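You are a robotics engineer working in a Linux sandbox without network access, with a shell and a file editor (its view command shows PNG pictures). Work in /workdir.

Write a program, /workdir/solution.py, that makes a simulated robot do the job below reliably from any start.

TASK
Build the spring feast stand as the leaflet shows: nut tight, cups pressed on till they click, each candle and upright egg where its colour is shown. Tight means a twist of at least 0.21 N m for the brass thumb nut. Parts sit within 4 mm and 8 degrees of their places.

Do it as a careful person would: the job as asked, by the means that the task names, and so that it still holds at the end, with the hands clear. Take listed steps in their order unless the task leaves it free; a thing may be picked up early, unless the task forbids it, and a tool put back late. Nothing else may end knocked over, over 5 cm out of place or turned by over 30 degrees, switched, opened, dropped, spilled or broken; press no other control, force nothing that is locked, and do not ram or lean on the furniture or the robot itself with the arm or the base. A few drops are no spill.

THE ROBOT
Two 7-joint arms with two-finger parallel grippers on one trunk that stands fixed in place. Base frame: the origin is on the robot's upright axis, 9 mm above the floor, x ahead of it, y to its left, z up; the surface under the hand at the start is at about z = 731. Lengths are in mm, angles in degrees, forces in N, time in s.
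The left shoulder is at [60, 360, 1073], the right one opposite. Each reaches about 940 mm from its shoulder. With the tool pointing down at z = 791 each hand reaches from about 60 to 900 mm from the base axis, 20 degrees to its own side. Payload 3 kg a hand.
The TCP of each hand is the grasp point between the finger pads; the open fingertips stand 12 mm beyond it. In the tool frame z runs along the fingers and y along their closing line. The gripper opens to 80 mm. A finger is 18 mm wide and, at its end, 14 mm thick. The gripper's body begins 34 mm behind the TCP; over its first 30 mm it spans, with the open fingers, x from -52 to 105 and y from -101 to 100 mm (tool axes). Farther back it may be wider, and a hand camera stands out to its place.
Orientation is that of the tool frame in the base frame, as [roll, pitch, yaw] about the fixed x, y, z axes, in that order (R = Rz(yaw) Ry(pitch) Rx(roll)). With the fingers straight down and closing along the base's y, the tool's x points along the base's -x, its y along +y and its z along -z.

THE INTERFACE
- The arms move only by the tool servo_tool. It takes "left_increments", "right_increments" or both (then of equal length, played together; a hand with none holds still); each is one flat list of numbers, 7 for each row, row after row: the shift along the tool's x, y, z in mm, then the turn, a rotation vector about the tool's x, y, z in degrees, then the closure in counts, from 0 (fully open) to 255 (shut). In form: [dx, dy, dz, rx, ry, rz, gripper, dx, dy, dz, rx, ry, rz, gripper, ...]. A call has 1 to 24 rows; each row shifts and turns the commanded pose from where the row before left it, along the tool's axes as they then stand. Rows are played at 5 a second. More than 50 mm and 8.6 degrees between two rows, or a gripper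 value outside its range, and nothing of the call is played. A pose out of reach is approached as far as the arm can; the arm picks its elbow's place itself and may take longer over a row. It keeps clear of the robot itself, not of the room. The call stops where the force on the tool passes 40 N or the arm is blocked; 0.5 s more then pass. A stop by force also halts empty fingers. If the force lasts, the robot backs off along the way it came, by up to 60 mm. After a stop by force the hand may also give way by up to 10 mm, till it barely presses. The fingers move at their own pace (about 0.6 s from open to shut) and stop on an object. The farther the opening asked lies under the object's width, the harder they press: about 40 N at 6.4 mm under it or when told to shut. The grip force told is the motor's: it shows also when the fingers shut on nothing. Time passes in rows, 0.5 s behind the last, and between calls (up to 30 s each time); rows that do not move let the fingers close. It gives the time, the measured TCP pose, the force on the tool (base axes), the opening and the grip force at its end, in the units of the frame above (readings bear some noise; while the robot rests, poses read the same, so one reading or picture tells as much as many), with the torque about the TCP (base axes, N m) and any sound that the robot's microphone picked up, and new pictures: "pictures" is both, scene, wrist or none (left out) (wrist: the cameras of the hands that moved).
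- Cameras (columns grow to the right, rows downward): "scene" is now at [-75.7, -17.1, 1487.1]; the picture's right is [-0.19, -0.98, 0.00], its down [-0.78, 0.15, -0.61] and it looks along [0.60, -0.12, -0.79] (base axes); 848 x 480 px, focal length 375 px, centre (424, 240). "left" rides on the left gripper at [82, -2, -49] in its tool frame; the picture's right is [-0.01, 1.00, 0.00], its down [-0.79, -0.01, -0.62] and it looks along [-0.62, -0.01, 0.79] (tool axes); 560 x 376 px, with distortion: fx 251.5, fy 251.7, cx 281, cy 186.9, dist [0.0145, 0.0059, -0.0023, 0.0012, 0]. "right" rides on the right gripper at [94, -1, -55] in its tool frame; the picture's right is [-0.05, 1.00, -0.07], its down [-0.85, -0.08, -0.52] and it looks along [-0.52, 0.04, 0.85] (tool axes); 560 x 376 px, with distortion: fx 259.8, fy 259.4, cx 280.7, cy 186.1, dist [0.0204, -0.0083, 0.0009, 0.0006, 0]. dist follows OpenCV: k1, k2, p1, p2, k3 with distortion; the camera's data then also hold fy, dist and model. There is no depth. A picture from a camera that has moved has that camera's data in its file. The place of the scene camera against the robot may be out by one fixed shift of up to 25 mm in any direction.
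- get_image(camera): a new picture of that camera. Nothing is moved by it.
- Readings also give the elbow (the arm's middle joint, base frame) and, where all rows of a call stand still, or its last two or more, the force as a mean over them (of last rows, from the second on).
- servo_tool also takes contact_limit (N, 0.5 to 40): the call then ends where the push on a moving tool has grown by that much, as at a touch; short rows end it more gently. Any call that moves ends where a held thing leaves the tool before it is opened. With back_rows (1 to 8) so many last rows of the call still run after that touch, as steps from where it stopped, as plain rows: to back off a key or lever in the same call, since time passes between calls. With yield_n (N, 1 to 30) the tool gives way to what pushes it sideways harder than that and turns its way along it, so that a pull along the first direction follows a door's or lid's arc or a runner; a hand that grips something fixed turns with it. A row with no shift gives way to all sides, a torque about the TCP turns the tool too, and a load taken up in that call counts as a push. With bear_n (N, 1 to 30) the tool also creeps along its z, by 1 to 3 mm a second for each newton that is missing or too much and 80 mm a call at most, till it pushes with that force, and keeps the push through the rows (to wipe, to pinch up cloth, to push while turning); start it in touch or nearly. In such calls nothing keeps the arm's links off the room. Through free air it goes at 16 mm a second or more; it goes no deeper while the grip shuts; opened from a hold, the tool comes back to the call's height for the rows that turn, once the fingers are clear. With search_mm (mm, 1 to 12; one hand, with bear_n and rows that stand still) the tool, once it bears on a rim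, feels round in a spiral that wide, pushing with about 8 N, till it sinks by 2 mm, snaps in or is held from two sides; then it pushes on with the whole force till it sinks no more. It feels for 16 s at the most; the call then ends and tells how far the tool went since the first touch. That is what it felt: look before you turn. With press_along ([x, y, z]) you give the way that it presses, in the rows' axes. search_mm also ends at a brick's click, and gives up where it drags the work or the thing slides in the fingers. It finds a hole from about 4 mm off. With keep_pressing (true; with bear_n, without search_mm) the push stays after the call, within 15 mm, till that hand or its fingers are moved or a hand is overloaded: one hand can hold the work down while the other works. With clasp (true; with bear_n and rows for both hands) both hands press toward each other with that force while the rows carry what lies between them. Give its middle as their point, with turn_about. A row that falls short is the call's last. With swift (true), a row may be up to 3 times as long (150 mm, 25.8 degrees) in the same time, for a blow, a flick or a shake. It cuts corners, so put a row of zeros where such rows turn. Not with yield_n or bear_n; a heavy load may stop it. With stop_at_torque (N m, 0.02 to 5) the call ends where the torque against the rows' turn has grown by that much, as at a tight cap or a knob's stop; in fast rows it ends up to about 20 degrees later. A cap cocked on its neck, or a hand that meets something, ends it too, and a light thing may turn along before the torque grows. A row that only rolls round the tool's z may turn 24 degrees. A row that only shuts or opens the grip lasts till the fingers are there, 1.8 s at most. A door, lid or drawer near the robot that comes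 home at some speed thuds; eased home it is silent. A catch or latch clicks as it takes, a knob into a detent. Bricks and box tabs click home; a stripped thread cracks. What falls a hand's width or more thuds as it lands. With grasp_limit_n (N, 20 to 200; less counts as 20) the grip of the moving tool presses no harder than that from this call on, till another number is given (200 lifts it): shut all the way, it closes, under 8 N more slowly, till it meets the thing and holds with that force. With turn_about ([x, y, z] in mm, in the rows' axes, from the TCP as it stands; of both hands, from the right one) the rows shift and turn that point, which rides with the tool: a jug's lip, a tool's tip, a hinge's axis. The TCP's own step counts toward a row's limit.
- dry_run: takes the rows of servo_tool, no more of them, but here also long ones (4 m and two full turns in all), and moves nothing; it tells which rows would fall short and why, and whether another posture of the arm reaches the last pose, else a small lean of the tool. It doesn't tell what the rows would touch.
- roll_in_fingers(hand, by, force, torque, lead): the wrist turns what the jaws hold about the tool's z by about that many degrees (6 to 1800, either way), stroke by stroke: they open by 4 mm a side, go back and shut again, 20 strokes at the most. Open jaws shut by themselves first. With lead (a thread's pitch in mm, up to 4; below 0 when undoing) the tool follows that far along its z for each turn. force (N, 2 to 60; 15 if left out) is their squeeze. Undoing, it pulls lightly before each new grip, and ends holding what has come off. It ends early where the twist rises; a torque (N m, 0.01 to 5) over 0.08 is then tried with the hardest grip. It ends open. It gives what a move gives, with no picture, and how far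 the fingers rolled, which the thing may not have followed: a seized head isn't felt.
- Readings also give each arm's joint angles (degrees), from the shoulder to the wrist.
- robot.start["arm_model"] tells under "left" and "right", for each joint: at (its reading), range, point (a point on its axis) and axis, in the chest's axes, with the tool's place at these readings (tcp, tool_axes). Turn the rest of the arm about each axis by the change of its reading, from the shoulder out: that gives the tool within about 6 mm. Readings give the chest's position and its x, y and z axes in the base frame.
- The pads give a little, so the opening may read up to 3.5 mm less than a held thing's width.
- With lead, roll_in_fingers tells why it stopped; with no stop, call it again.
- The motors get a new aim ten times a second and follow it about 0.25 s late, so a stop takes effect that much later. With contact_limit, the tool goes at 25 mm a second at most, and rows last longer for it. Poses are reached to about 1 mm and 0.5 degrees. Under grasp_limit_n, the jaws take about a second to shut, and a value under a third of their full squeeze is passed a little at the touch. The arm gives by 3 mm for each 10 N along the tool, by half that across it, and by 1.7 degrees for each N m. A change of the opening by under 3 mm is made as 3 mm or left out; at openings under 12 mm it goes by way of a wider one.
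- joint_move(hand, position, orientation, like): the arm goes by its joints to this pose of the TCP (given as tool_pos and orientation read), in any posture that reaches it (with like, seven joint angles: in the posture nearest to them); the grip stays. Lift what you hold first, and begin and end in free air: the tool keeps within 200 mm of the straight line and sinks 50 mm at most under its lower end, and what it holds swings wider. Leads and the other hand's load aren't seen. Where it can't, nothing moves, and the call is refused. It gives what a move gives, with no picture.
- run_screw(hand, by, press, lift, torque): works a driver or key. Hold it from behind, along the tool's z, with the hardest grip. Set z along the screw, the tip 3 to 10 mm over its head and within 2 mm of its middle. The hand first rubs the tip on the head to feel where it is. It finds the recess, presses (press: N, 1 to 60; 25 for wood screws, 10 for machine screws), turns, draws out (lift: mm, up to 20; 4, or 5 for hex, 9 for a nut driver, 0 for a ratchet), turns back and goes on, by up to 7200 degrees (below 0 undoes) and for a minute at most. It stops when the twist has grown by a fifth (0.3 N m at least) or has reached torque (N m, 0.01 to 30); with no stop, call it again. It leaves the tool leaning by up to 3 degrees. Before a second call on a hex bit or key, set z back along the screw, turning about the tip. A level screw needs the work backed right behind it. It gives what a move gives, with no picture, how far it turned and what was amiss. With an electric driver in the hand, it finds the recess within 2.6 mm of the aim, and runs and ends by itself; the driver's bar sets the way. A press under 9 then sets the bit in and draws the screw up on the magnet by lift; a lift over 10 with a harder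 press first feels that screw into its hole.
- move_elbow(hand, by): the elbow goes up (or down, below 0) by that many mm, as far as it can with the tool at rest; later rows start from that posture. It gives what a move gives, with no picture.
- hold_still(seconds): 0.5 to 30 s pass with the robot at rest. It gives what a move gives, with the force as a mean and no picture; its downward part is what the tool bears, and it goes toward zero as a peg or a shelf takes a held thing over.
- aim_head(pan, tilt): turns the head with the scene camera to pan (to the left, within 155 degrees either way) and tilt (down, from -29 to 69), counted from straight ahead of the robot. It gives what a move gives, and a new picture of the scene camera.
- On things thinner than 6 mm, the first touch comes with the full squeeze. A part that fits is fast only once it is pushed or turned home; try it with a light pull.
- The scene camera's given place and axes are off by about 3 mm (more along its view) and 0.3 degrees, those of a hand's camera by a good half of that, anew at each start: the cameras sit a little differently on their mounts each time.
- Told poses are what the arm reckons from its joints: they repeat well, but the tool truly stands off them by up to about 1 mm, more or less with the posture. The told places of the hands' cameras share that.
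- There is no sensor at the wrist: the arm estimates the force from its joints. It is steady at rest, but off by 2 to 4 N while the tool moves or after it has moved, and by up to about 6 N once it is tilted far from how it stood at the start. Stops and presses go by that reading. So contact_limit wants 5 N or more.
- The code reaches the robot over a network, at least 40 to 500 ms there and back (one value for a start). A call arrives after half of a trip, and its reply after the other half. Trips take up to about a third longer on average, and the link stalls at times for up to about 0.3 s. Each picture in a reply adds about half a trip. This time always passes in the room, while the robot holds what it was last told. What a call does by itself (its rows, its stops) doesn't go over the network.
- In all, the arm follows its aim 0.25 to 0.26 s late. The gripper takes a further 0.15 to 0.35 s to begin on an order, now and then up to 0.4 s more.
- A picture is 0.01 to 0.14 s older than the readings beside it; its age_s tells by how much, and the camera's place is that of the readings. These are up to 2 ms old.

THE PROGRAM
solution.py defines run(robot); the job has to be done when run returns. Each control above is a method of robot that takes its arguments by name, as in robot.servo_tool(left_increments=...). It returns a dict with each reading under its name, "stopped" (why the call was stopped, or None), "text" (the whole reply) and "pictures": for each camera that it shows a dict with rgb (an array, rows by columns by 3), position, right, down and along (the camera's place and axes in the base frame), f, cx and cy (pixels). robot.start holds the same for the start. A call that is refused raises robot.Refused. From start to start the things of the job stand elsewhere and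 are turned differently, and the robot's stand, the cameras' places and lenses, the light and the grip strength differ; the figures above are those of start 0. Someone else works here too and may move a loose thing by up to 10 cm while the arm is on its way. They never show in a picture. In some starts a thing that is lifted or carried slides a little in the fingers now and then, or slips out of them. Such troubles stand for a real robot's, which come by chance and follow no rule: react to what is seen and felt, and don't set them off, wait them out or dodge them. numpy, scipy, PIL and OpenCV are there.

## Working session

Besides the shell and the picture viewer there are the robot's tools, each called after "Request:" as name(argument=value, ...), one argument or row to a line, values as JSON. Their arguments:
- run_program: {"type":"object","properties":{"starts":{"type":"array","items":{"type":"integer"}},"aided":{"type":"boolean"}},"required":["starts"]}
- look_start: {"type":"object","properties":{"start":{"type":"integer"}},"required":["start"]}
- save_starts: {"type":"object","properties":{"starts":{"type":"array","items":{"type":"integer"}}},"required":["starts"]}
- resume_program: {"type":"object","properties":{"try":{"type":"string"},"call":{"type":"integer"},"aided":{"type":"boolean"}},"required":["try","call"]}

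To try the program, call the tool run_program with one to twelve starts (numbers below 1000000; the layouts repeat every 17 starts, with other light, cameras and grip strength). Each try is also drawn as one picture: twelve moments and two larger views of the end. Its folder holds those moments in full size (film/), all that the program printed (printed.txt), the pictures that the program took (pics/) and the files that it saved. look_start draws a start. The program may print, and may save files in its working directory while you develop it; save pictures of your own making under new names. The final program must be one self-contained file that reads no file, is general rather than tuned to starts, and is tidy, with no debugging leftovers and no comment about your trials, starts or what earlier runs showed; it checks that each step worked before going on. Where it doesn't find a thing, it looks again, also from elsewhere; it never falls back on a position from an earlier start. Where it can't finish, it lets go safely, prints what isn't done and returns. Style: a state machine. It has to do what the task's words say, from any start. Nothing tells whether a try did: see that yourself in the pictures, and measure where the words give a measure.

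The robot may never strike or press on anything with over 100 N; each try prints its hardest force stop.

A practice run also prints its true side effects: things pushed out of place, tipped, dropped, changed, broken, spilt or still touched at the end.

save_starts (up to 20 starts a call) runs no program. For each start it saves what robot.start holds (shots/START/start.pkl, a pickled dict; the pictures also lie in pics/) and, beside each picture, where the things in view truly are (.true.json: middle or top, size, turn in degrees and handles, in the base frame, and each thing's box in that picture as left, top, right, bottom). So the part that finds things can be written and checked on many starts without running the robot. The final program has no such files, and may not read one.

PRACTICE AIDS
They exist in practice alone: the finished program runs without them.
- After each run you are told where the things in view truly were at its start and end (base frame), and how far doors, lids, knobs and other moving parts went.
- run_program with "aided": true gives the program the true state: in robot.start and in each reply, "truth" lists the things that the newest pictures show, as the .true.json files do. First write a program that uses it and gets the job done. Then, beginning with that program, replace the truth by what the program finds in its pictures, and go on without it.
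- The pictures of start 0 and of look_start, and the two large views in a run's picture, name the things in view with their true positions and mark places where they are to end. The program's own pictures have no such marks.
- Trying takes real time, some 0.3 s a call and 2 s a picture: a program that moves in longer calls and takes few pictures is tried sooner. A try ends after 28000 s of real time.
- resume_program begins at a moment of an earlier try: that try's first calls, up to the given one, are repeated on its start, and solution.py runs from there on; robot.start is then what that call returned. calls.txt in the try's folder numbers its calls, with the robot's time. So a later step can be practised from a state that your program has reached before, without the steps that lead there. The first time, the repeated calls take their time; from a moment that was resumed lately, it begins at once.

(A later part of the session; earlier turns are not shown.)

```bash
cd /workdir; cat mk; ls dev runs | head -100
```

```text
#!/bin/bash
# ./mk final | ./mk [extra python line]
cd /workdir
if [ "$1" = final ]; then cat src/*.py > solution.py; else cat src/*.py dev/hook.py > solution.py; echo "$1" >> solution.py; fi
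python3 -m py_compile solution.py
dev:
ba.py
base.py
dims.txt
e1.py
e2.py
e3.py
e4.py
e5.py
e6.py
e7.py
e7b.py
e8.py
ed.py
hook.py
lib.py
lying.py
mont.py
mosaic.py
mount0.pkl
nutyaw.py
pv.py
sf.py
strokes.py
sum.sh
t1.py
t10.py
t11.py
t12.py
t2.py
t3.py
t4.py
t5.py
t6.py
t7.py
watch.py
x1.py
x2.py
x3.py

runs:
002_start1
003_start0
004_start0
004_start1
004_start2
004_start3
004_start4
004_start5
004_start6
004_start7
004_start8
005_start0
006_start0
007_start0
008_start0
009_start0
010_start0
011_start0
012_start0
013_start0
014_start1
014_start11
014_start13
014_start16
015_start13
016_start13
017_start20
017_start21
017_start23
017_start24
018_start23
018_start25
019_start23
020_start25
020_start26
020_start27
020_start28
020_start29
020_start31
022_start32
022_start33
022_start34
022_start35
022_start36
022_start43
023_start35
024_start35
025_start35
026_start43
027_start43
028_start22
028_start33
028_start34
028_start35
028_start36
028_start42
028_start45
028_start48
029_start36
```

```bash
cd /workdir && sed -n 1,350p src/g_job.py
```

```text
# ---------------------------------------------------------------- the job

# For each kind of part: the squeeze (N), how far above its seat it can first touch, and how far short it may stop.
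SQUEEZE = {"egg": 35, "hub": 40, "arm": 200, "dish": 200, "nut": 200, "cup": 200, "pot": 20, "candle": 30}
LEAD_IN = {"egg": 14, "hub": 48, "arm": 19, "dish": 28, "nut": 14, "cup": 8, "pot": 15, "candle": 21}
SHORT = {"egg": 7, "hub": 3, "arm": 3.5, "dish": 3, "nut": 9.5, "cup": 6, "pot": 4, "candle": 5}
TOUCH, GUARD = 6.5, 9.0  # N, at which a move ends when seating a part, and when reaching for one
NUT_TWIST, NUT_PRESS = 0.26, 12.0  # N m that the nut has to stand, and N that keep the light stand from turning along
NUT_PITCH, NUT_STROKES, NUT_BATCHES = 1.25, 3, 9  # its height is felt after each batch of so many half turns
CUP_PRESSES = [(10, 0), (20, 0), (27, 0), (30, 0), (30, -3), (35, 0), (35, 3), (35, -5)]  # N, and degrees of rocking
MOST_BEARING, GIVE = 30, 0.7  # a harder press is made by going deeper, by this many mm for each N
PECKS = sorted(itertools.product((0, 1.8, -1.8), np.linspace(-2.4, 2.4, 9)), key=lambda xy: math.hypot(0.7 * xy[0], xy[1]))[:19]
SURVEY_HEIGHT = 1090.0
SURVEY = [(430, 370, 12), (430, 110, 15), (400, 110, 40), (450, 370, 38)]  # x, y to the hand's side, camera pitch
OVERTRAVEL = 16.0  # how far under its place a part's seat is felt for
MOST_OFF, GOOD_LEAN, MOST_LEAN = 3.5, 5.8, 7.5  # a part that leans more than is good gets a few more tries
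MOST_TROUBLES, MOST_ROUNDS = 12, 16  # for one seat


@dataclass(eq=False)
class Seat:
    """Where a part belongs, as a pose on the stand or on the part that fills the parent seat."""
    kind: str
    colour: str
    offset: Pose
    parent: "Seat" = None
    thing: Thing = None
    done: bool = False

    def __str__(self):
        return f"{self.colour} {self.kind}" if self.colour else self.kind

    def pose(self, stand):
        return (self.parent.thing.pose if self.parent else stand.pose) @ self.offset

    def ideal(self, stand):
        return (self.parent.ideal(stand) if self.parent else stand.pose) @ self.offset


def leaflet_steps(scale, egg_colours, candle_colours):
    """The seats, in the leaflet's order."""
    def seat(kind, at, R=np.eye(3), colour=None, parent=None):
        return Seat(kind, colour, Pose(scale * at, R), parent)

    top = (FLANGE_TOP + HUB_HEIGHT) * Z
    eggs = [seat("egg", at + EGG_SEAT * Z, colour=colour) for at, colour in zip(RING_PLACES, egg_colours)]
    arms = [seat("arm", top + SOCKET_CIRCLE * R[:, 0], R) for R in QUARTERS]
    cups = [seat("cup", vec(ARM_REACH, 0, DISC_TOP), parent=arm) for arm in arms]
    candles = [seat("candle", CUP_FLOOR * Z, colour=colour, parent=cup) for cup, colour in zip(cups, candle_colours)]
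    return [*eggs, seat("hub", FLANGE_TOP * Z), *arms, seat("dish", top), seat("nut", top + DISH_FLOOR * Z),
            *cups, seat("pot", top + DISH_FLOOR * Z), *candles]


class State(Enum):
    SURVEY = auto()
    READ_LEAFLET = auto()
    CHOOSE = auto()
    SEARCH = auto()
    LOCATE = auto()
    PLAN = auto()
    PUSH = auto()
    PICK = auto()
    HAND_OVER = auto()
    SET_ASIDE = auto()
    ALIGN = auto()
    INSERT = auto()
    TIGHTEN = auto()
    PRESS = auto()
    RELEASE = auto()
    VERIFY = auto()
    INSPECT = auto()
    RECOVER = auto()
    FINISH = auto()
    END = auto()


class Builder:
    """The state machine. Each state is the method of its name, and returns the next state."""

    def __init__(self, robot):
        readings = dict(robot.start)
        self.robot, self.hands = robot, [Hand(name, robot, readings) for name in ("left", "right")]
        self.hands[0].other, self.hands[1].other = reversed(self.hands)
        self.hand, self.scene, self.seats = self.hands[0], None, []
        self.seat = self.thing = self.option = self.errand = None  # the errand is the state that follows the pick
        self.troubles = self.rounds = self.misses = 0
        self.bumps = []
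        self.rest_force, self.gripped, self.toppled, self.inspected = ORIGIN, None, False, False

    def run(self, state=State.SURVEY):
        while state is not State.END:
            try:
                state = getattr(self, state.name.lower())()
            except (Trouble, self.robot.Refused) as trouble:
                print(f"{state.name.lower()} ({self.seat or 'start'}): {trouble}")
                self.troubles += 1
                state = State.RECOVER if self.troubles <= MOST_TROUBLES else State.FINISH
                if self.troubles > MOST_TROUBLES + 3:
                    state = State.END
        missing = [str(seat) for seat in self.seats if not seat.done] if self.seats else ["everything"]
        print("Not done: " + ", ".join(missing) if missing else "The feast stand is built.")

    # ---- moving and looking

    def planner(self, *ignore, hand=None):
        return Planner(self.scene, hand or self.hand, ignore, self.troubles, self.bumps)

    def travel(self, rows):
        """Plays the rows. Where the arm falls short of one, it is given the rest in smaller steps."""
        hand = self.hand
        if not rows:
            raise Trouble("no free way for the hand")
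        for pace in (1, 0.25, 0.1):
            near = int(np.argmin([unlike(row, hand.pose) for row in rows])) if pace < 1 else 0
            reply = hand.play(through([hand.aim, *rows[near:near + 2]], ROW_SHIFT * pace, ROW_TURN * pace) + rows[near + 2:])
            if reply["stopped"]:
                raise Trouble(reply["stopped"])
            if norm(hand.pose.p - rows[-1].p) < 8 and norm(turn_vector(hand.pose.R.T @ rows[-1].R)) < 3:
                return
        raise Trouble("the hand fell short of its goal")

    def park(self, hand):
        """Takes the hand up and out of the way, and sets its elbow right."""
        self.hand = hand
        y = np.clip(self.scene.stand.pose.p[1] + 430 * hand.side, -480, 480)
        home = Pose([480, y, self.scene.z + 330], DOWN)
        if unlike(hand.pose, home) > 15:
            rows = self.planner().route(home)
            if rows:
                self.travel(rows)
            elif self.creep(Pose([*hand.aim.p[:2], home.p[2] + 40], hand.aim.R), 2 * GUARD) > 80:
                raise Trouble("the hand can't get clear")
        if hand.crooked or unlike(hand.pose, home) > 15:
            with suppress(self.robot.Refused):
                hand.straighten(home.p)

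    def use(self, hand):
        self.park(hand.other)
        if hand.crooked:
            self.park(hand)
        self.hand = hand

    def hand_for(self, point):
        """The hand on the point's side of the table."""
        return self.hands[int(point[1] < 0.7 * self.scene.stand.pose.p[1])]

    def observe(self, points, own=(), count=2, **options):
        """Views of the points from several sides."""
        views = []
        for _ in range(count):
            self.travel(self.planner().viewpoint(points, self.scene.things(*own), views, **options))
            views.append(self.hand.look())
        return views

    def approach(self, option, back):
        """Brings the tool to this offset from the option's pose."""
        planner = self.planner()
        self.travel(planner.route(option.tool.shifted(back), [option.tool, option.tool.shifted(40 * Z)]))

    def creep(self, goal, limit):
        """Goes slowly to the goal, or till a touch. Gives the distance that is left."""
        self.hand.play(between(self.hand.aim, goal, 2.5, 2.0), contact_limit=limit)
        return norm(self.hand.pose.p - goal.p)

    def ease_off(self):
        """Lifts the tool till it no longer presses."""
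        for _ in range(3):
            push = self.hand.force[2] - self.rest_force[2]
            if push > 4:
                self.hand.move(self.hand.aim.shifted(0.45 * (push - 1) * Z), pace=0.1)

    def track_stand(self, views):
        """Follows the stand in the views; if it isn't there, looks for it from higher up."""
        scene = self.scene
        if not scene.track_stand(views):
            views = self.observe(scene.stand.pose(circle(120, 10, 8)), scene.things(), count=3, distance=380)
            if not scene.track_stand(views):
                fit = find_stand(views)
                if fit.support > 0.3:
                    scene.move_stand(Pose([*fit.pose.p[:2], scene.stand.pose.p[2]], fit.pose.R))
                raise Trouble("the stand is not where it was")

    def close_in(self, tool):
        if self.creep(tool, GUARD) > 3:
            self.bumps.append(tool)
            raise Trouble("the hand met something on its way to the part")

    def take(self, thing, tool, width):
        """Reaches for the part from just before it, and shuts the fingers on it."""
        hand = self.hand
        self.rest_force = hand.force
        self.close_in(tool)
        self.ease_off()
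        hold = tool.inverse @ thing.pose
        hand.grip(0, grasp_limit_n=SQUEEZE[thing.kind])
        if abs(hand.width - width) > 4.5 or hand.width < 1:
            self.bumps.append(tool)
            raise Trouble("the fingers missed the part")
        beside = hand.pose.local(tool.p) * (1, 0, 1)  # along the closing line, the pads centre the part
        hand.load, hand.hold, hand.held_width = thing, hold.shifted(beside), hand.width
        self.gripped, self.misses = hand.look(at_load=True), 0

    def let_go(self, hand, back=40):
        """Opens the fingers and draws them back off the part."""
        hand.load = None
        hand.grip(hand.held_width + NARROW_SPARE)
        hand.move(hand.aim @ Pose(-back * Z), pace=0.15)

    # ---- states

    def survey(self):
        height = max(SURVEY_HEIGHT, *(hand.pose.p[2] for hand in self.hands))
        for hand in self.hands:
            hand.move(Pose([*hand.pose.p[:2], height], DOWN), pace=0.7)
        for hand in sorted(self.hands, key=lambda hand: -hand.side * hand.pose.p[1]):
            hand.move(Pose([450, 370 * hand.side, height], DOWN), pace=0.7)
        views = []
        for hand in self.hands:
            pictures = []
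            for x, y, pitch in SURVEY:
                lean = angle(hand.mount.R[:, 2], Z) - pitch + 4 * self.troubles
                hand.move(Pose([x, y * hand.side, height], turn(Y, lean) @ DOWN))
                pictures.append(hand.picture())
            hand.calibrate(pictures)
            views += [hand.view(picture) for picture in pictures]
        scene = Scene(views)
        if scene.stand.quality < 0.4 or scene.leaflet.quality < 0.75:
            raise Trouble("the stand or the leaflet was not found")
        scene.detect(views)
        scene.fittings = find_fittings(views, scene.table, scene.things())
        self.scene = scene
        return State.READ_LEAFLET

    def read_leaflet(self):
        """Reads the colours from close by, and measures the stand there."""
        scene, stand, leaflet = self.scene, self.scene.stand, self.scene.leaflet
        self.use(self.hand_for(leaflet.pose.p - 50 * Y))
        view, = self.observe(leaflet.pose(circle(PLAN_RADIUS - 6, 0, 8)), [leaflet], count=1, distance=190)
        eggs = read_colours(view, leaflet, RING_PLACES)
        candles = read_colours(view, leaflet, [(SOCKET_CIRCLE + ARM_REACH) * R[:, 0] for R in QUARTERS])
        if not (eggs and candles):
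            raise Trouble("the leaflet's colours are unclear")
        views = self.observe(stand.pose(circle(100, 10, 8)), [stand], count=3, distance=270)
        fit = fit_shape(stand.shape, stand.pose, views, scene.things(stand), (5, 5, 5, 0.001, 0.001, 3), stretch=0.02)
        scene.rescale(fit.pose, fit.scale)
        self.seats, self.troubles = leaflet_steps(scene.scale, eggs, candles), 0
        return State.CHOOSE

    def places(self):
        """The poses in which the next part may go on the stand."""
        seats = [seat for seat in self.seats if str(seat) == str(self.seat) and (seat is self.seat or not seat.thing)]
        return [place for seat in seats for place in self.places_at(seat, seat.pose(self.scene.stand))]

    def places_at(self, seat, pose):
        """An egg that lay on its side may first go into its ring at a slant, to be righted from there."""
        slants = [by for by in (35, -35, 50, -50) if seat.kind == "egg" and self.toppled]
        return [Place(same.turned(turn(same.R[:, 1], slant), same(EGG_WAIST * Z)), seat, 2 * abs(slant))
                for same in same_poses(seat.kind, pose) for slant in (0, *slants)]

    def choose(self):
        """Takes up the leaflet's next step, with the part that is the easiest to get at."""
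        self.seat = next((seat for seat in self.seats if not seat.done), None)
        if not self.seat:
            return State.INSPECT
        self.rounds += 1
        if self.rounds > MOST_ROUNDS:
            return State.FINISH
        if self.seat.thing:
            return State.VERIFY
        wanted = sum(str(seat) == str(self.seat) and not seat.thing for seat in self.seats)
        candidates = self.scene.named(self.seat)[:wanted]
        if not candidates:
            return State.SEARCH
        costs = {}
        for thing in candidates if len(candidates) > 1 else ():
            hand = self.hand_for(thing.centre)
            option = self.planner(thing, hand.other, hand=hand).transfer(thing, self.places())
            costs[thing] = option.cost if option else math.inf
            if costs[thing] < 35:
                break
        self.thing = min(costs, key=costs.get, default=candidates[0])
        return State.LOCATE

    def search(self):
        """Looks over the table from nearer by till the wanted part shows up, first where it may have been mistaken."""
        scene = self.scene
        spots = scene.table(vec(*itertools.product((-90, 110, 310), (-480, -240, 0, 240, 480), [20])))
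        here = flat(self.hand.pose.p) + (scene.z + 20) * Z
        colours = {alike for colour in shape_of(self.seat.kind, self.seat.colour).colours for alike in ALIKE.get(colour, ["brass"])}
        open_seats = [str(seat) for seat in self.seats if not seat.thing]
        mistaken = [thing.centre for thing in scene.loose
                    if thing in scene.named(thing)[open_seats.count(str(thing)):] and colours & set(thing.shape.colours)]
        for spot in mistaken + sorted([here, *spots], key=lambda spot: norm(spot - here)):
            if not scene.leaflet.shape.contains(scene.leaflet.pose.local(spot)):
                self.use(self.hand_for(spot))
                scene.review(self.observe(circle(100, 0, 8, spot), scene.things(scene.leaflet), distance=280), self.seat)
                if scene.named(self.seat):
                    return State.CHOOSE
        self.troubles += 3
        raise Trouble("the part is nowhere to be seen")

    def locate(self):
        """Measures the part and its neighbours from close by."""
        scene, last_seen = self.scene, self.thing.centre
        self.use(self.hand_for(last_seen))
        scene.review(self.observe(self.thing.pose(self.thing.shape.core[:12]), [self.thing]), self.thing)
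        near = [thing for thing in scene.named(self.thing) if norm(thing.centre - last_seen) < 30]
        if not near:
            raise Trouble("the part is not where it was")
        self.thing = near[0]
        if self.thing.quality < 0.48 - 0.02 * self.troubles:
            scene.loose.remove(self.thing)
            raise Trouble("the part can't be made out")
        return State.PLAN

    def plan(self):
        """Finds a way to get the part to its seat: with one hand, through both, or else by making room first."""
        self.toppled = self.thing.pose.tilt > 60
        scene, thing, places = self.scene, self.thing, self.places()
        self.use(self.hand)
        hands = [hand for hand in (self.hand, self.hand.other)
                 if hand is self.hand or hand.side * (thing.centre - scene.stand.pose.p)[1] > -200]

        def seat_it(hand):
            makeshift = thing.kind == "egg" and self.toppled
            return self.planner(thing, hand.other, hand=hand).transfer(thing, places, makeshift)

        def pass_it(hand):
            return thing.pose.tilt > 30 and thing.kind != "egg" and self.planner(thing, hand.other, hand=hand).relay(
                thing, self.planner(thing, hand, hand=hand.other).seating_grasps(thing, places))

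        def move_it(hand, part=thing, *gone):
            planner = self.planner(part, hand.other, *gone, hand=hand)
            return planner.transfer(part, planner.free_places(part, {0, part.rest}), makeshift=True)

        def push_it(hand):
            return thing in scene.loose and self.planner(thing, hand.other, hand=hand).push(thing)

        neighbours = sorted((t for t in scene.loose if 0 < norm(t.centre - thing.centre) < 140),
                            key=lambda t: norm(t.centre - thing.centre) - t.centre[2])
        ways = [(seat_it, thing, State.ALIGN), (pass_it, thing, State.HAND_OVER), (move_it, thing, State.SET_ASIDE)]
        ways += [(lambda hand, part=part: move_it(hand, thing, part) and move_it(hand, part), part, State.SET_ASIDE)
                 for part in neighbours[:3]]
        for (way, part, errand), hand in itertools.product([*ways, (push_it, thing, None)], hands):
            self.option = way(hand)
            if self.option:
                self.thing, self.errand = part, errand
                self.use(hand)
                return State.PICK if errand else State.PUSH
        raise Trouble("there is no room to take the part")
```

```bash
cd /workdir && sed -n 351,700p src/g_job.py
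```

```text
    def reach(self):
        """Brings the hand just before the part, and makes sure that it is still there."""
        hand, thing = self.hand, self.thing
        hand.grip(self.option.width + self.option.spare)
        self.travel(self.option.rows)
        view, others = hand.look(), self.scene.things(thing)
        if view.sees(thing.pose(thing.shape.core), others).mean() > 0.3:
            now = refit(thing, [view], others, slack=(3, 3, 0.1, 1, 1, 3))
            shift = flat(now.centre - thing.centre) * (now.quality > 0.2)
            if norm(shift) > 4 or now.quality <= 0.2 and thing in self.scene.loose:
                raise Trouble("the part is not where it was")
            shift *= ramp(now.quality, 0.3, 0.5) * (0.4 + 0.6 * ramp(norm(shift), 1.5, 3))  # a small one is mostly noise
            thing.pose, self.option.tool = thing.pose.shifted(shift), self.option.tool.shifted(shift)

    def push(self):
        self.reach()
        hand, tool, stroke = self.hand, self.option.tool, self.option.stroke
        self.close_in(tool)
        left = self.creep(tool.shifted(stroke), TOUCH)
        self.thing.pose = self.thing.pose.shifted(stroke - left * unit(stroke))
        behind = hand.aim.shifted(-4 * unit(stroke))
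        hand.move(behind, behind @ Pose(-50 * Z), pace=0.15)
        return State.CHOOSE

    def pick(self):
        self.reach()
        self.take(self.thing, self.option.tool, self.option.width)
        if self.thing is self.seat.thing:
            self.unseat()
        self.scene.loose.remove(self.thing)
        if self.thing.kind == "nut" and norm(self.thing.pose.p - self.seat.pose(self.scene.stand).p) < 6:
            return State.TIGHTEN  # it has taken the thread already
        self.hand.move(self.hand.aim.shifted(50 * Z), pace=0.15)
        return self.errand

    def unseat(self):
        self.scene.built.remove(self.seat.thing)
        self.scene.loose.append(self.seat.thing)
        self.seat.thing = None

    def hand_over(self):
        """Passes a part that lay on its side to the other hand, which takes it from its top."""
        giver, taker, thing = self.hand, self.hand.other, self.hand.load
        self.use(giver)
        giving, taking = self.planner(taker), self.planner(giver, hand=taker)
        grasp = giving.second_grasp(Grasp(0.0, giver.hold.inverse, giver.held_width), taking.seating_grasps(thing, self.places()))
        self.travel(grasp and giving.meeting(taking, grasp))
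        self.measure_hold()
        self.hand, views = taker, []
        taker.grip(grasp.width + NARROW_SPARE)
        before = thing.pose @ grasp.tool @ Pose(-(grasp.hover + 30) * Z)
        self.travel(self.planner().route(before, [thing.pose @ grasp.tool]))
        for aside in (45, -45, 0):
            rows = self.planner().line(before @ Pose(aside * Y))
            if rows:
                self.travel(rows)
                views.append(taker.look())
        seen = refit(thing, views, [(fingers_shape(round(giver.width)), giver.pose)], slack=(2, 2, 2, 4, 4, 4))
        if seen.quality < 0.25:
            raise Trouble("the part is not in the hand as expected")
        thing.pose, giver.hold, tool = seen.pose, giver.pose.inverse @ seen.pose, seen.pose @ grasp.tool
        self.travel(self.planner().line(tool @ Pose(-(grasp.hover + 10) * Z)))
        self.take(thing, tool, grasp.width)
        self.errand = State.ALIGN
        self.let_go(giver, 100)
        self.gripped = taker.look(at_load=True)
        return State.ALIGN

    def plan_put(self, places):
        grasp = Grasp(0.0, self.hand.hold.inverse, self.hand.held_width)
        self.option = self.planner().best_option(places, grasp, (NARROW_SPARE,))
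        if not self.option:
            raise Trouble("there is no room to put the part down")

    def set_aside(self):
        hand, thing = self.hand, self.hand.load
        self.use(hand)
        self.measure_hold()
        self.plan_put(self.planner().free_places(thing, range(len(RESTS[thing.kind]))))
        self.approach(self.option, 25 * Z)
        self.rest_force = hand.force
        self.creep(self.option.tool.shifted(-10 * Z), TOUCH)
        self.ease_off()
        self.let_go(hand)
        self.scene.loose.append(thing)
        return State.CHOOSE

    def align(self):
        """Brings the part over its seat, and measures both."""
        scene, hand = self.scene, self.hand
        self.use(hand)
        self.plan_put(self.places())
        seat = self.seat = self.option.place.seat
        relative = seat.pose(scene.stand).inverse @ self.option.place.pose
        mouth = seat.pose(scene.stand)(circle(8, LEAD_IN[seat.kind] if seat.kind != "arm" else 2, 6))
        views = self.observe(mouth, [scene.stand, seat.parent and seat.parent.thing], R=self.option.tool.R)
        slid = self.measure_hold()
        self.track_stand(views)
        if self.misses:
            scene.review(views)
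        target = self.refine_seat(seat, views)
        if slid:
            self.plan_put(self.places_at(seat, target))
        else:
            self.option = replace(self.option, tool=target @ relative @ hand.hold.inverse)
        return State.INSERT

    def measure_hold(self):
        """Follows the part if it has slid or swung between the pads since they shut. Tells whether it has.

        Both pictures are fitted alike, so that only the change counts, not the errors of a single view.
        """
        if self.hand.load.kind == "egg":  # too round to be judged in one view, and its ring centres it
            return False
        hand, view, down = self.hand, self.hand.look(at_load=True), -self.hand.pose.R[2]
        pads = Pose(PAD_MIDDLE * Z, turn(Y, math.degrees(math.atan2(down[0], down[2]))))

        def fit(view, hold, freedom, reaches=(12, 6, 3, 2)):
            tool = view.pose @ hand.mount.inverse
            seen = refit(replace(hand.load, pose=tool @ hold), [view], (), slack=freedom * vec(0.1, 0.1, 1, 0.1, 3, 0.1),
                         frame=tool @ pads, reaches=reaches)
            return replace(seen, pose=tool.inverse @ seen.pose)

        before = fit(self.gripped, hand.hold, 1)
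        unmoved = fit(view, before.pose, 0.003, (2,))
        if unmoved.quality > 0.8 * before.quality or before.quality < GOOD_ENOUGH:
            return False
        starts = [pads @ Pose(sunk * Z, turn(Y, swung)) @ pads.inverse @ before.pose for sunk in (0, 5) for swung in (0, 9, -9)]
        now = max((fit(view, start, 1) for start in starts), key=lambda seen: seen.quality)
        moved = norm(now.pose(now.shape.core) - before.pose(now.shape.core), axis=1).max()
        if moved < 2 or now.quality < max(unmoved.quality / 0.75, 0.6 * before.quality):
            return False
        hand.hold, self.gripped = now.pose @ before.pose.inverse @ hand.hold, view
        return True

    def refine_seat(self, seat, views):
        """The seat's pose, from the very part that forms it."""
        scene, stand = self.scene, self.scene.stand
        pose = seat.pose(stand)
        if seat.kind in ("egg", "pot"):
            return pose
        if seat.kind == "cup":
            former, slack = seat.parent.thing, (0.2, 0.1, 0.1, 0.2, 1, 3)
        elif seat.kind == "candle":
            former, slack = seat.parent.thing, (4, 4, 1, 0.5, 0.5, 0.01)
        elif seat.kind == "arm":
            former, slack = next(t for t in scene.built if t.kind == "hub"), (1, 1, 0.05, 0.01, 0.01, 3)
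        else:
            former, slack = scene.thing("post", None, stand.pose), (1, 1, 0.05, 0.001, 0.001, 0.1)
        others = scene.things(former, stand if former.kind == "post" else None)
        fresh = refit(former, views, others, slack=slack, frame=former.pose, reaches=(12, 6, 3, 2) if seat.parent else (4, 3, 2))
        if fresh.quality > 0.2:
            pose = fresh.pose @ former.pose.inverse @ pose
            former.pose = fresh.pose
        if seat.kind == "candle":  # let go nearer to upright than its cup, it settles on its foot and not against the wall
            pose = pose.turned(turn(swing(pose.R[:, 2], Z), 0.6), pose(10 * Z))
        return pose

    def insert(self):
        """Lowers the part till it touches; where that is too early, tries a little to the sides."""
        hand, kind, tool = self.hand, self.seat.kind, self.option.tool
        axis = self.seat.pose(self.scene.stand).R[:, 2]
        self.approach(self.option, (LEAD_IN[kind] + 20) * axis)
        height, hand.heard = LEAD_IN[kind] + 5, ""
        for dx, dy in PECKS:
            aim = tool.shifted(turn(Z, spin_of(tool.R)) @ vec(dx, dy, 0))
            hand.move(aim.shifted(height * axis), pace=0.1, contact_limit=GUARD)
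            self.rest_force = hand.force
            if self.creep(aim.shifted(-OVERTRAVEL * axis), TOUCH) < 1:
                raise Trouble("the part met no seat")
            short = (hand.pose.p - tool.p) @ axis
            if short < SHORT[kind]:
                return {"nut": State.TIGHTEN, "cup": State.PRESS}.get(kind, State.RELEASE)
            height = short + 5
            hand.move(hand.aim.shifted(5 * axis), pace=0.1)
        raise Trouble("the part does not go into its seat")

    def tighten(self):
        """Screws the nut down till it gets no lower and the hardest grip slides round it; then tries its twist."""
        hand, nut, height = self.hand, self.hand.load, self.scene.scale * NUT_HEIGHT
        seated = self.seat.pose(self.scene.stand)(height * Z)
        top, stalls = vec(*seated[:2], nut.pose.p[2] + height), 0
        self.scene.loose.append(nut)
        hand.load = None
        for batch in range(NUT_BATCHES):
            for stroke in range(NUT_STROKES):
                if batch or stroke:
                    self.regrip_nut(top - stroke * NUT_PITCH / 2 * Z * (top[2] > seated[2] + 1))
                hand.twist(max(hand.roll_left(1), 20), bear_n=NUT_PRESS if batch or stroke else TOUCH)
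                self.ease_off()
                hand.grip(hand.held_width + NARROW_SPARE)
            before, top[2] = top[2], self.feel_nut(top)
            nut.pose = Pose(top - height * Z)
            if batch and before - top[2] < NUT_STROKES * NUT_PITCH / 4:
                if top[2] > seated[2] + 2.5:
                    break
                stalls += 1
                self.regrip_nut(top)
                if hand.meets_twist(NUT_TWIST, NUT_PITCH) or stalls > 1:  # unpressed, the stand may give before that twist
                    self.scene.loose.remove(nut)
                    return State.RELEASE
        raise Trouble("the nut does not go down")

    def regrip_nut(self, top):
        """Rolls the open fingers back, and shuts them on the nut that has its top here."""
        hand = self.hand
        hand.move(Pose([*top[:2], max(hand.aim.p[2], top[2] + 2)], hand.aim.R))
        hand.twist(-hand.roll_left(-1), 14)
        hand.move(Pose(top + 2 * Z, turn(Z, spin_of(hand.pose.R)) @ DOWN), pace=0.15)
        hand.grip(0, grasp_limit_n=SQUEEZE["nut"])
        if abs(hand.width - hand.held_width) > 3:
            raise Trouble("the nut has come off the rod")

    def feel_nut(self, top):
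        """The height of the nut's top, felt with the fingertips on both sides of the rod."""
        hand = self.hand
        hand.move(Pose(top + (FINGERTIP + 3) * Z, turn(Z, spin_of(hand.pose.R)) @ DOWN), pace=0.15)
        hand.grip(NUT_RADIUS)
        hand.play(between(hand.aim, hand.aim.shifted(-9 * Z), 0.6, 2.0), contact_limit=TOUCH)
        hand.rest(8, bear_n=TOUCH)
        height = hand.pose.p[2] - FINGERTIP
        self.ease_off()
        hand.move(hand.aim.shifted(3 * Z))
        hand.grip(hand.held_width + NARROW_SPARE)
        return height

    def press(self):
        """Presses the cup along its peg till it snaps. The arm gives under the press, and the hand leans with it."""
        hand, arm = self.hand, self.seat.parent.ideal(self.scene.stand)
        touch, pivot = hand.pose, arm(vec(-6, 0, -9))
        lever = norm(flat(hand.load.pose.p - pivot))

        def bear(force, sag):
            leant = touch.turned(turn(arm.R[:, 1], sag), pivot)
            leant = leant.shifted((hand.aim.p[2] - leant.p[2]) * Z)
            rows = between(hand.aim, leant, 1.5, 1.5)
            hand.play(rows + [leant] * max(7 - len(rows), 3), bear_n=min(force, MOST_BEARING), keep_pressing=True)
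            if force > MOST_BEARING:
                hand.play([hand.aim @ Pose(GIVE * (force - MOST_BEARING) * Z)] * 4)

        sags = {}
        for force, rock in CUP_PRESSES:
            sag = max(math.degrees((touch.p[2] - hand.pose.p[2] - 1.5) / lever), 0)
            bear(force, sags.setdefault(force, sag) if force < MOST_BEARING else sag + rock)
            if "snap" in hand.heard:
                break
        if sags.get(20, 0) > 2:
            bear(10, sags[20])
        bear(4, 0)
        if "snap" not in hand.heard:
            raise Trouble("the cup did not snap on")
        askew = heading(arm.local(hand.load.pose.p))  # the arm has play in the hub
        hand.move(hand.aim.turned(turn(Z, -askew), arm.p), pace=0.1)
        return State.RELEASE

    def release(self):
        self.ease_off()
        self.let_go(self.hand)
        self.seat.thing = self.thing
        self.scene.built.append(self.thing)
        return State.VERIFY

    def sight(self, seat, views):
        """The seat's part as the views show it, and whether that is in its place."""
        thing, place = seat.thing, seat.pose(self.scene.stand)
        joint = EGG_WAIST * Z if seat.kind == "egg" else ORIGIN
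        slack = (0.3, 0.3, 0.02, 3, 3, 3) if len(views) == 1 else (2, 2, 2, 10, 10, 10)
        starts = thing.pose, min(same_poses(seat.kind, place), key=lambda pose: norm(pose.R - thing.pose.R))
        seen = max((refit(replace(thing, pose=pose), views, self.scene.things(thing), slack=slack, frame=Pose(pose(joint)))
                    for pose in starts), key=lambda fit: fit.quality)
        off = norm(seen.pose(joint) - place(joint))
        lean = max(angle(seen.pose.R[:, 2], place.R[:, 2]), seen.pose.tilt)
        strict = seat.kind in ("egg", "candle") and self.rounds < 5 and not self.inspected
        return seen, seat.kind == "cup" or off < MOST_OFF and lean < (GOOD_LEAN if strict else MOST_LEAN)

    def verify(self):
        """Looks whether the part sits in its place. If it doesn't, it is taken up again."""
        scene, seat = self.scene, self.seat
        self.thing = thing = seat.thing
        views = [self.hand.look()]
        scene.track_stand(views)
        seen, in_place = self.sight(seat, views)
        if not (in_place and seen.quality > 0.45):
            views = self.observe(thing.pose(thing.shape.core[:12]), [thing])
            self.track_stand(views)
            seen, in_place = self.sight(seat, views)
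        if in_place or seen.quality > GOOD_ENOUGH:
            thing.pose = seen.pose
        felt_fast = seat.kind in ("nut", "cup")
        if felt_fast or seen.quality > 0.15 and (in_place or seen.quality <= GOOD_ENOUGH):
            seat.done, self.troubles, self.rounds, self.bumps = True, 0, 0, []
            return State.CHOOSE
        if seen.quality <= GOOD_ENOUGH:
            self.unseat()
            raise Trouble("the part has left its seat")
        print(f"The {thing} sits askew, and is set anew.")
        self.rounds += 1
        return State.PLAN if self.rounds <= MOST_ROUNDS else State.FINISH

    def inspect(self):
        """Looks the whole stand over, in case a later step has upset an earlier one."""
        scene = self.scene
        if self.inspected:
            return State.FINISH
        views = self.observe(scene.stand.pose(circle(90, 100, 8)), scene.things(scene.leaflet), count=4, distance=300)
        self.track_stand(views)
        self.inspected = True
        for seat in self.seats:
            if seat.kind in ("egg", "pot", "candle"):
                seen, in_place = self.sight(seat, views)
                seat.done = in_place and seen.quality > GOOD_ENOUGH
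        return State.CHOOSE

    def recover(self):
        """Backs the hand off, and goes on from what is still held."""
        hand = self.hand
        if not self.scene:
            return State.SURVEY
        planner = self.planner()
        cramped = planner.gaps(hand.pose, planner.boxes, 25).min() < 25
        if not hand.load:
            hand.grip(max(hand.opening, hand.width + NARROW_SPARE * (hand.opening == 0 and hand.width > 1)))
        if cramped or hand.pose.p[2] < self.scene.z + CARRY_HEIGHT:
            self.creep(hand.aim.shifted(35 * Z) if hand.load else hand.aim @ Pose(-45 * Z), 2 * GUARD)
        if self.troubles % 3 == 0 or min(hand.roll_left(1), hand.roll_left(-1)) < -12:
            self.park(hand)
        self.hand = hand.other if hand.other.load else hand
        if self.hand.load:
            self.misses += 1
            return self.errand if self.misses < 2 else State.SET_ASIDE
        return State.CHOOSE if self.seats else State.READ_LEAFLET

    def finish(self):
        for hand in (hand for hand in self.hands if hand.load):
            try:
                self.hand = hand
                self.set_aside()
            except Trouble:
                self.hand = hand
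                self.creep(Pose([*hand.aim.p[:2], self.scene.z], hand.aim.R), TOUCH)
                self.let_go(hand)
        for hand in (self.hand, self.hand.other) if self.scene else ():
            self.park(hand)
        return State.END


def run(robot):
    Builder(robot).run()
```

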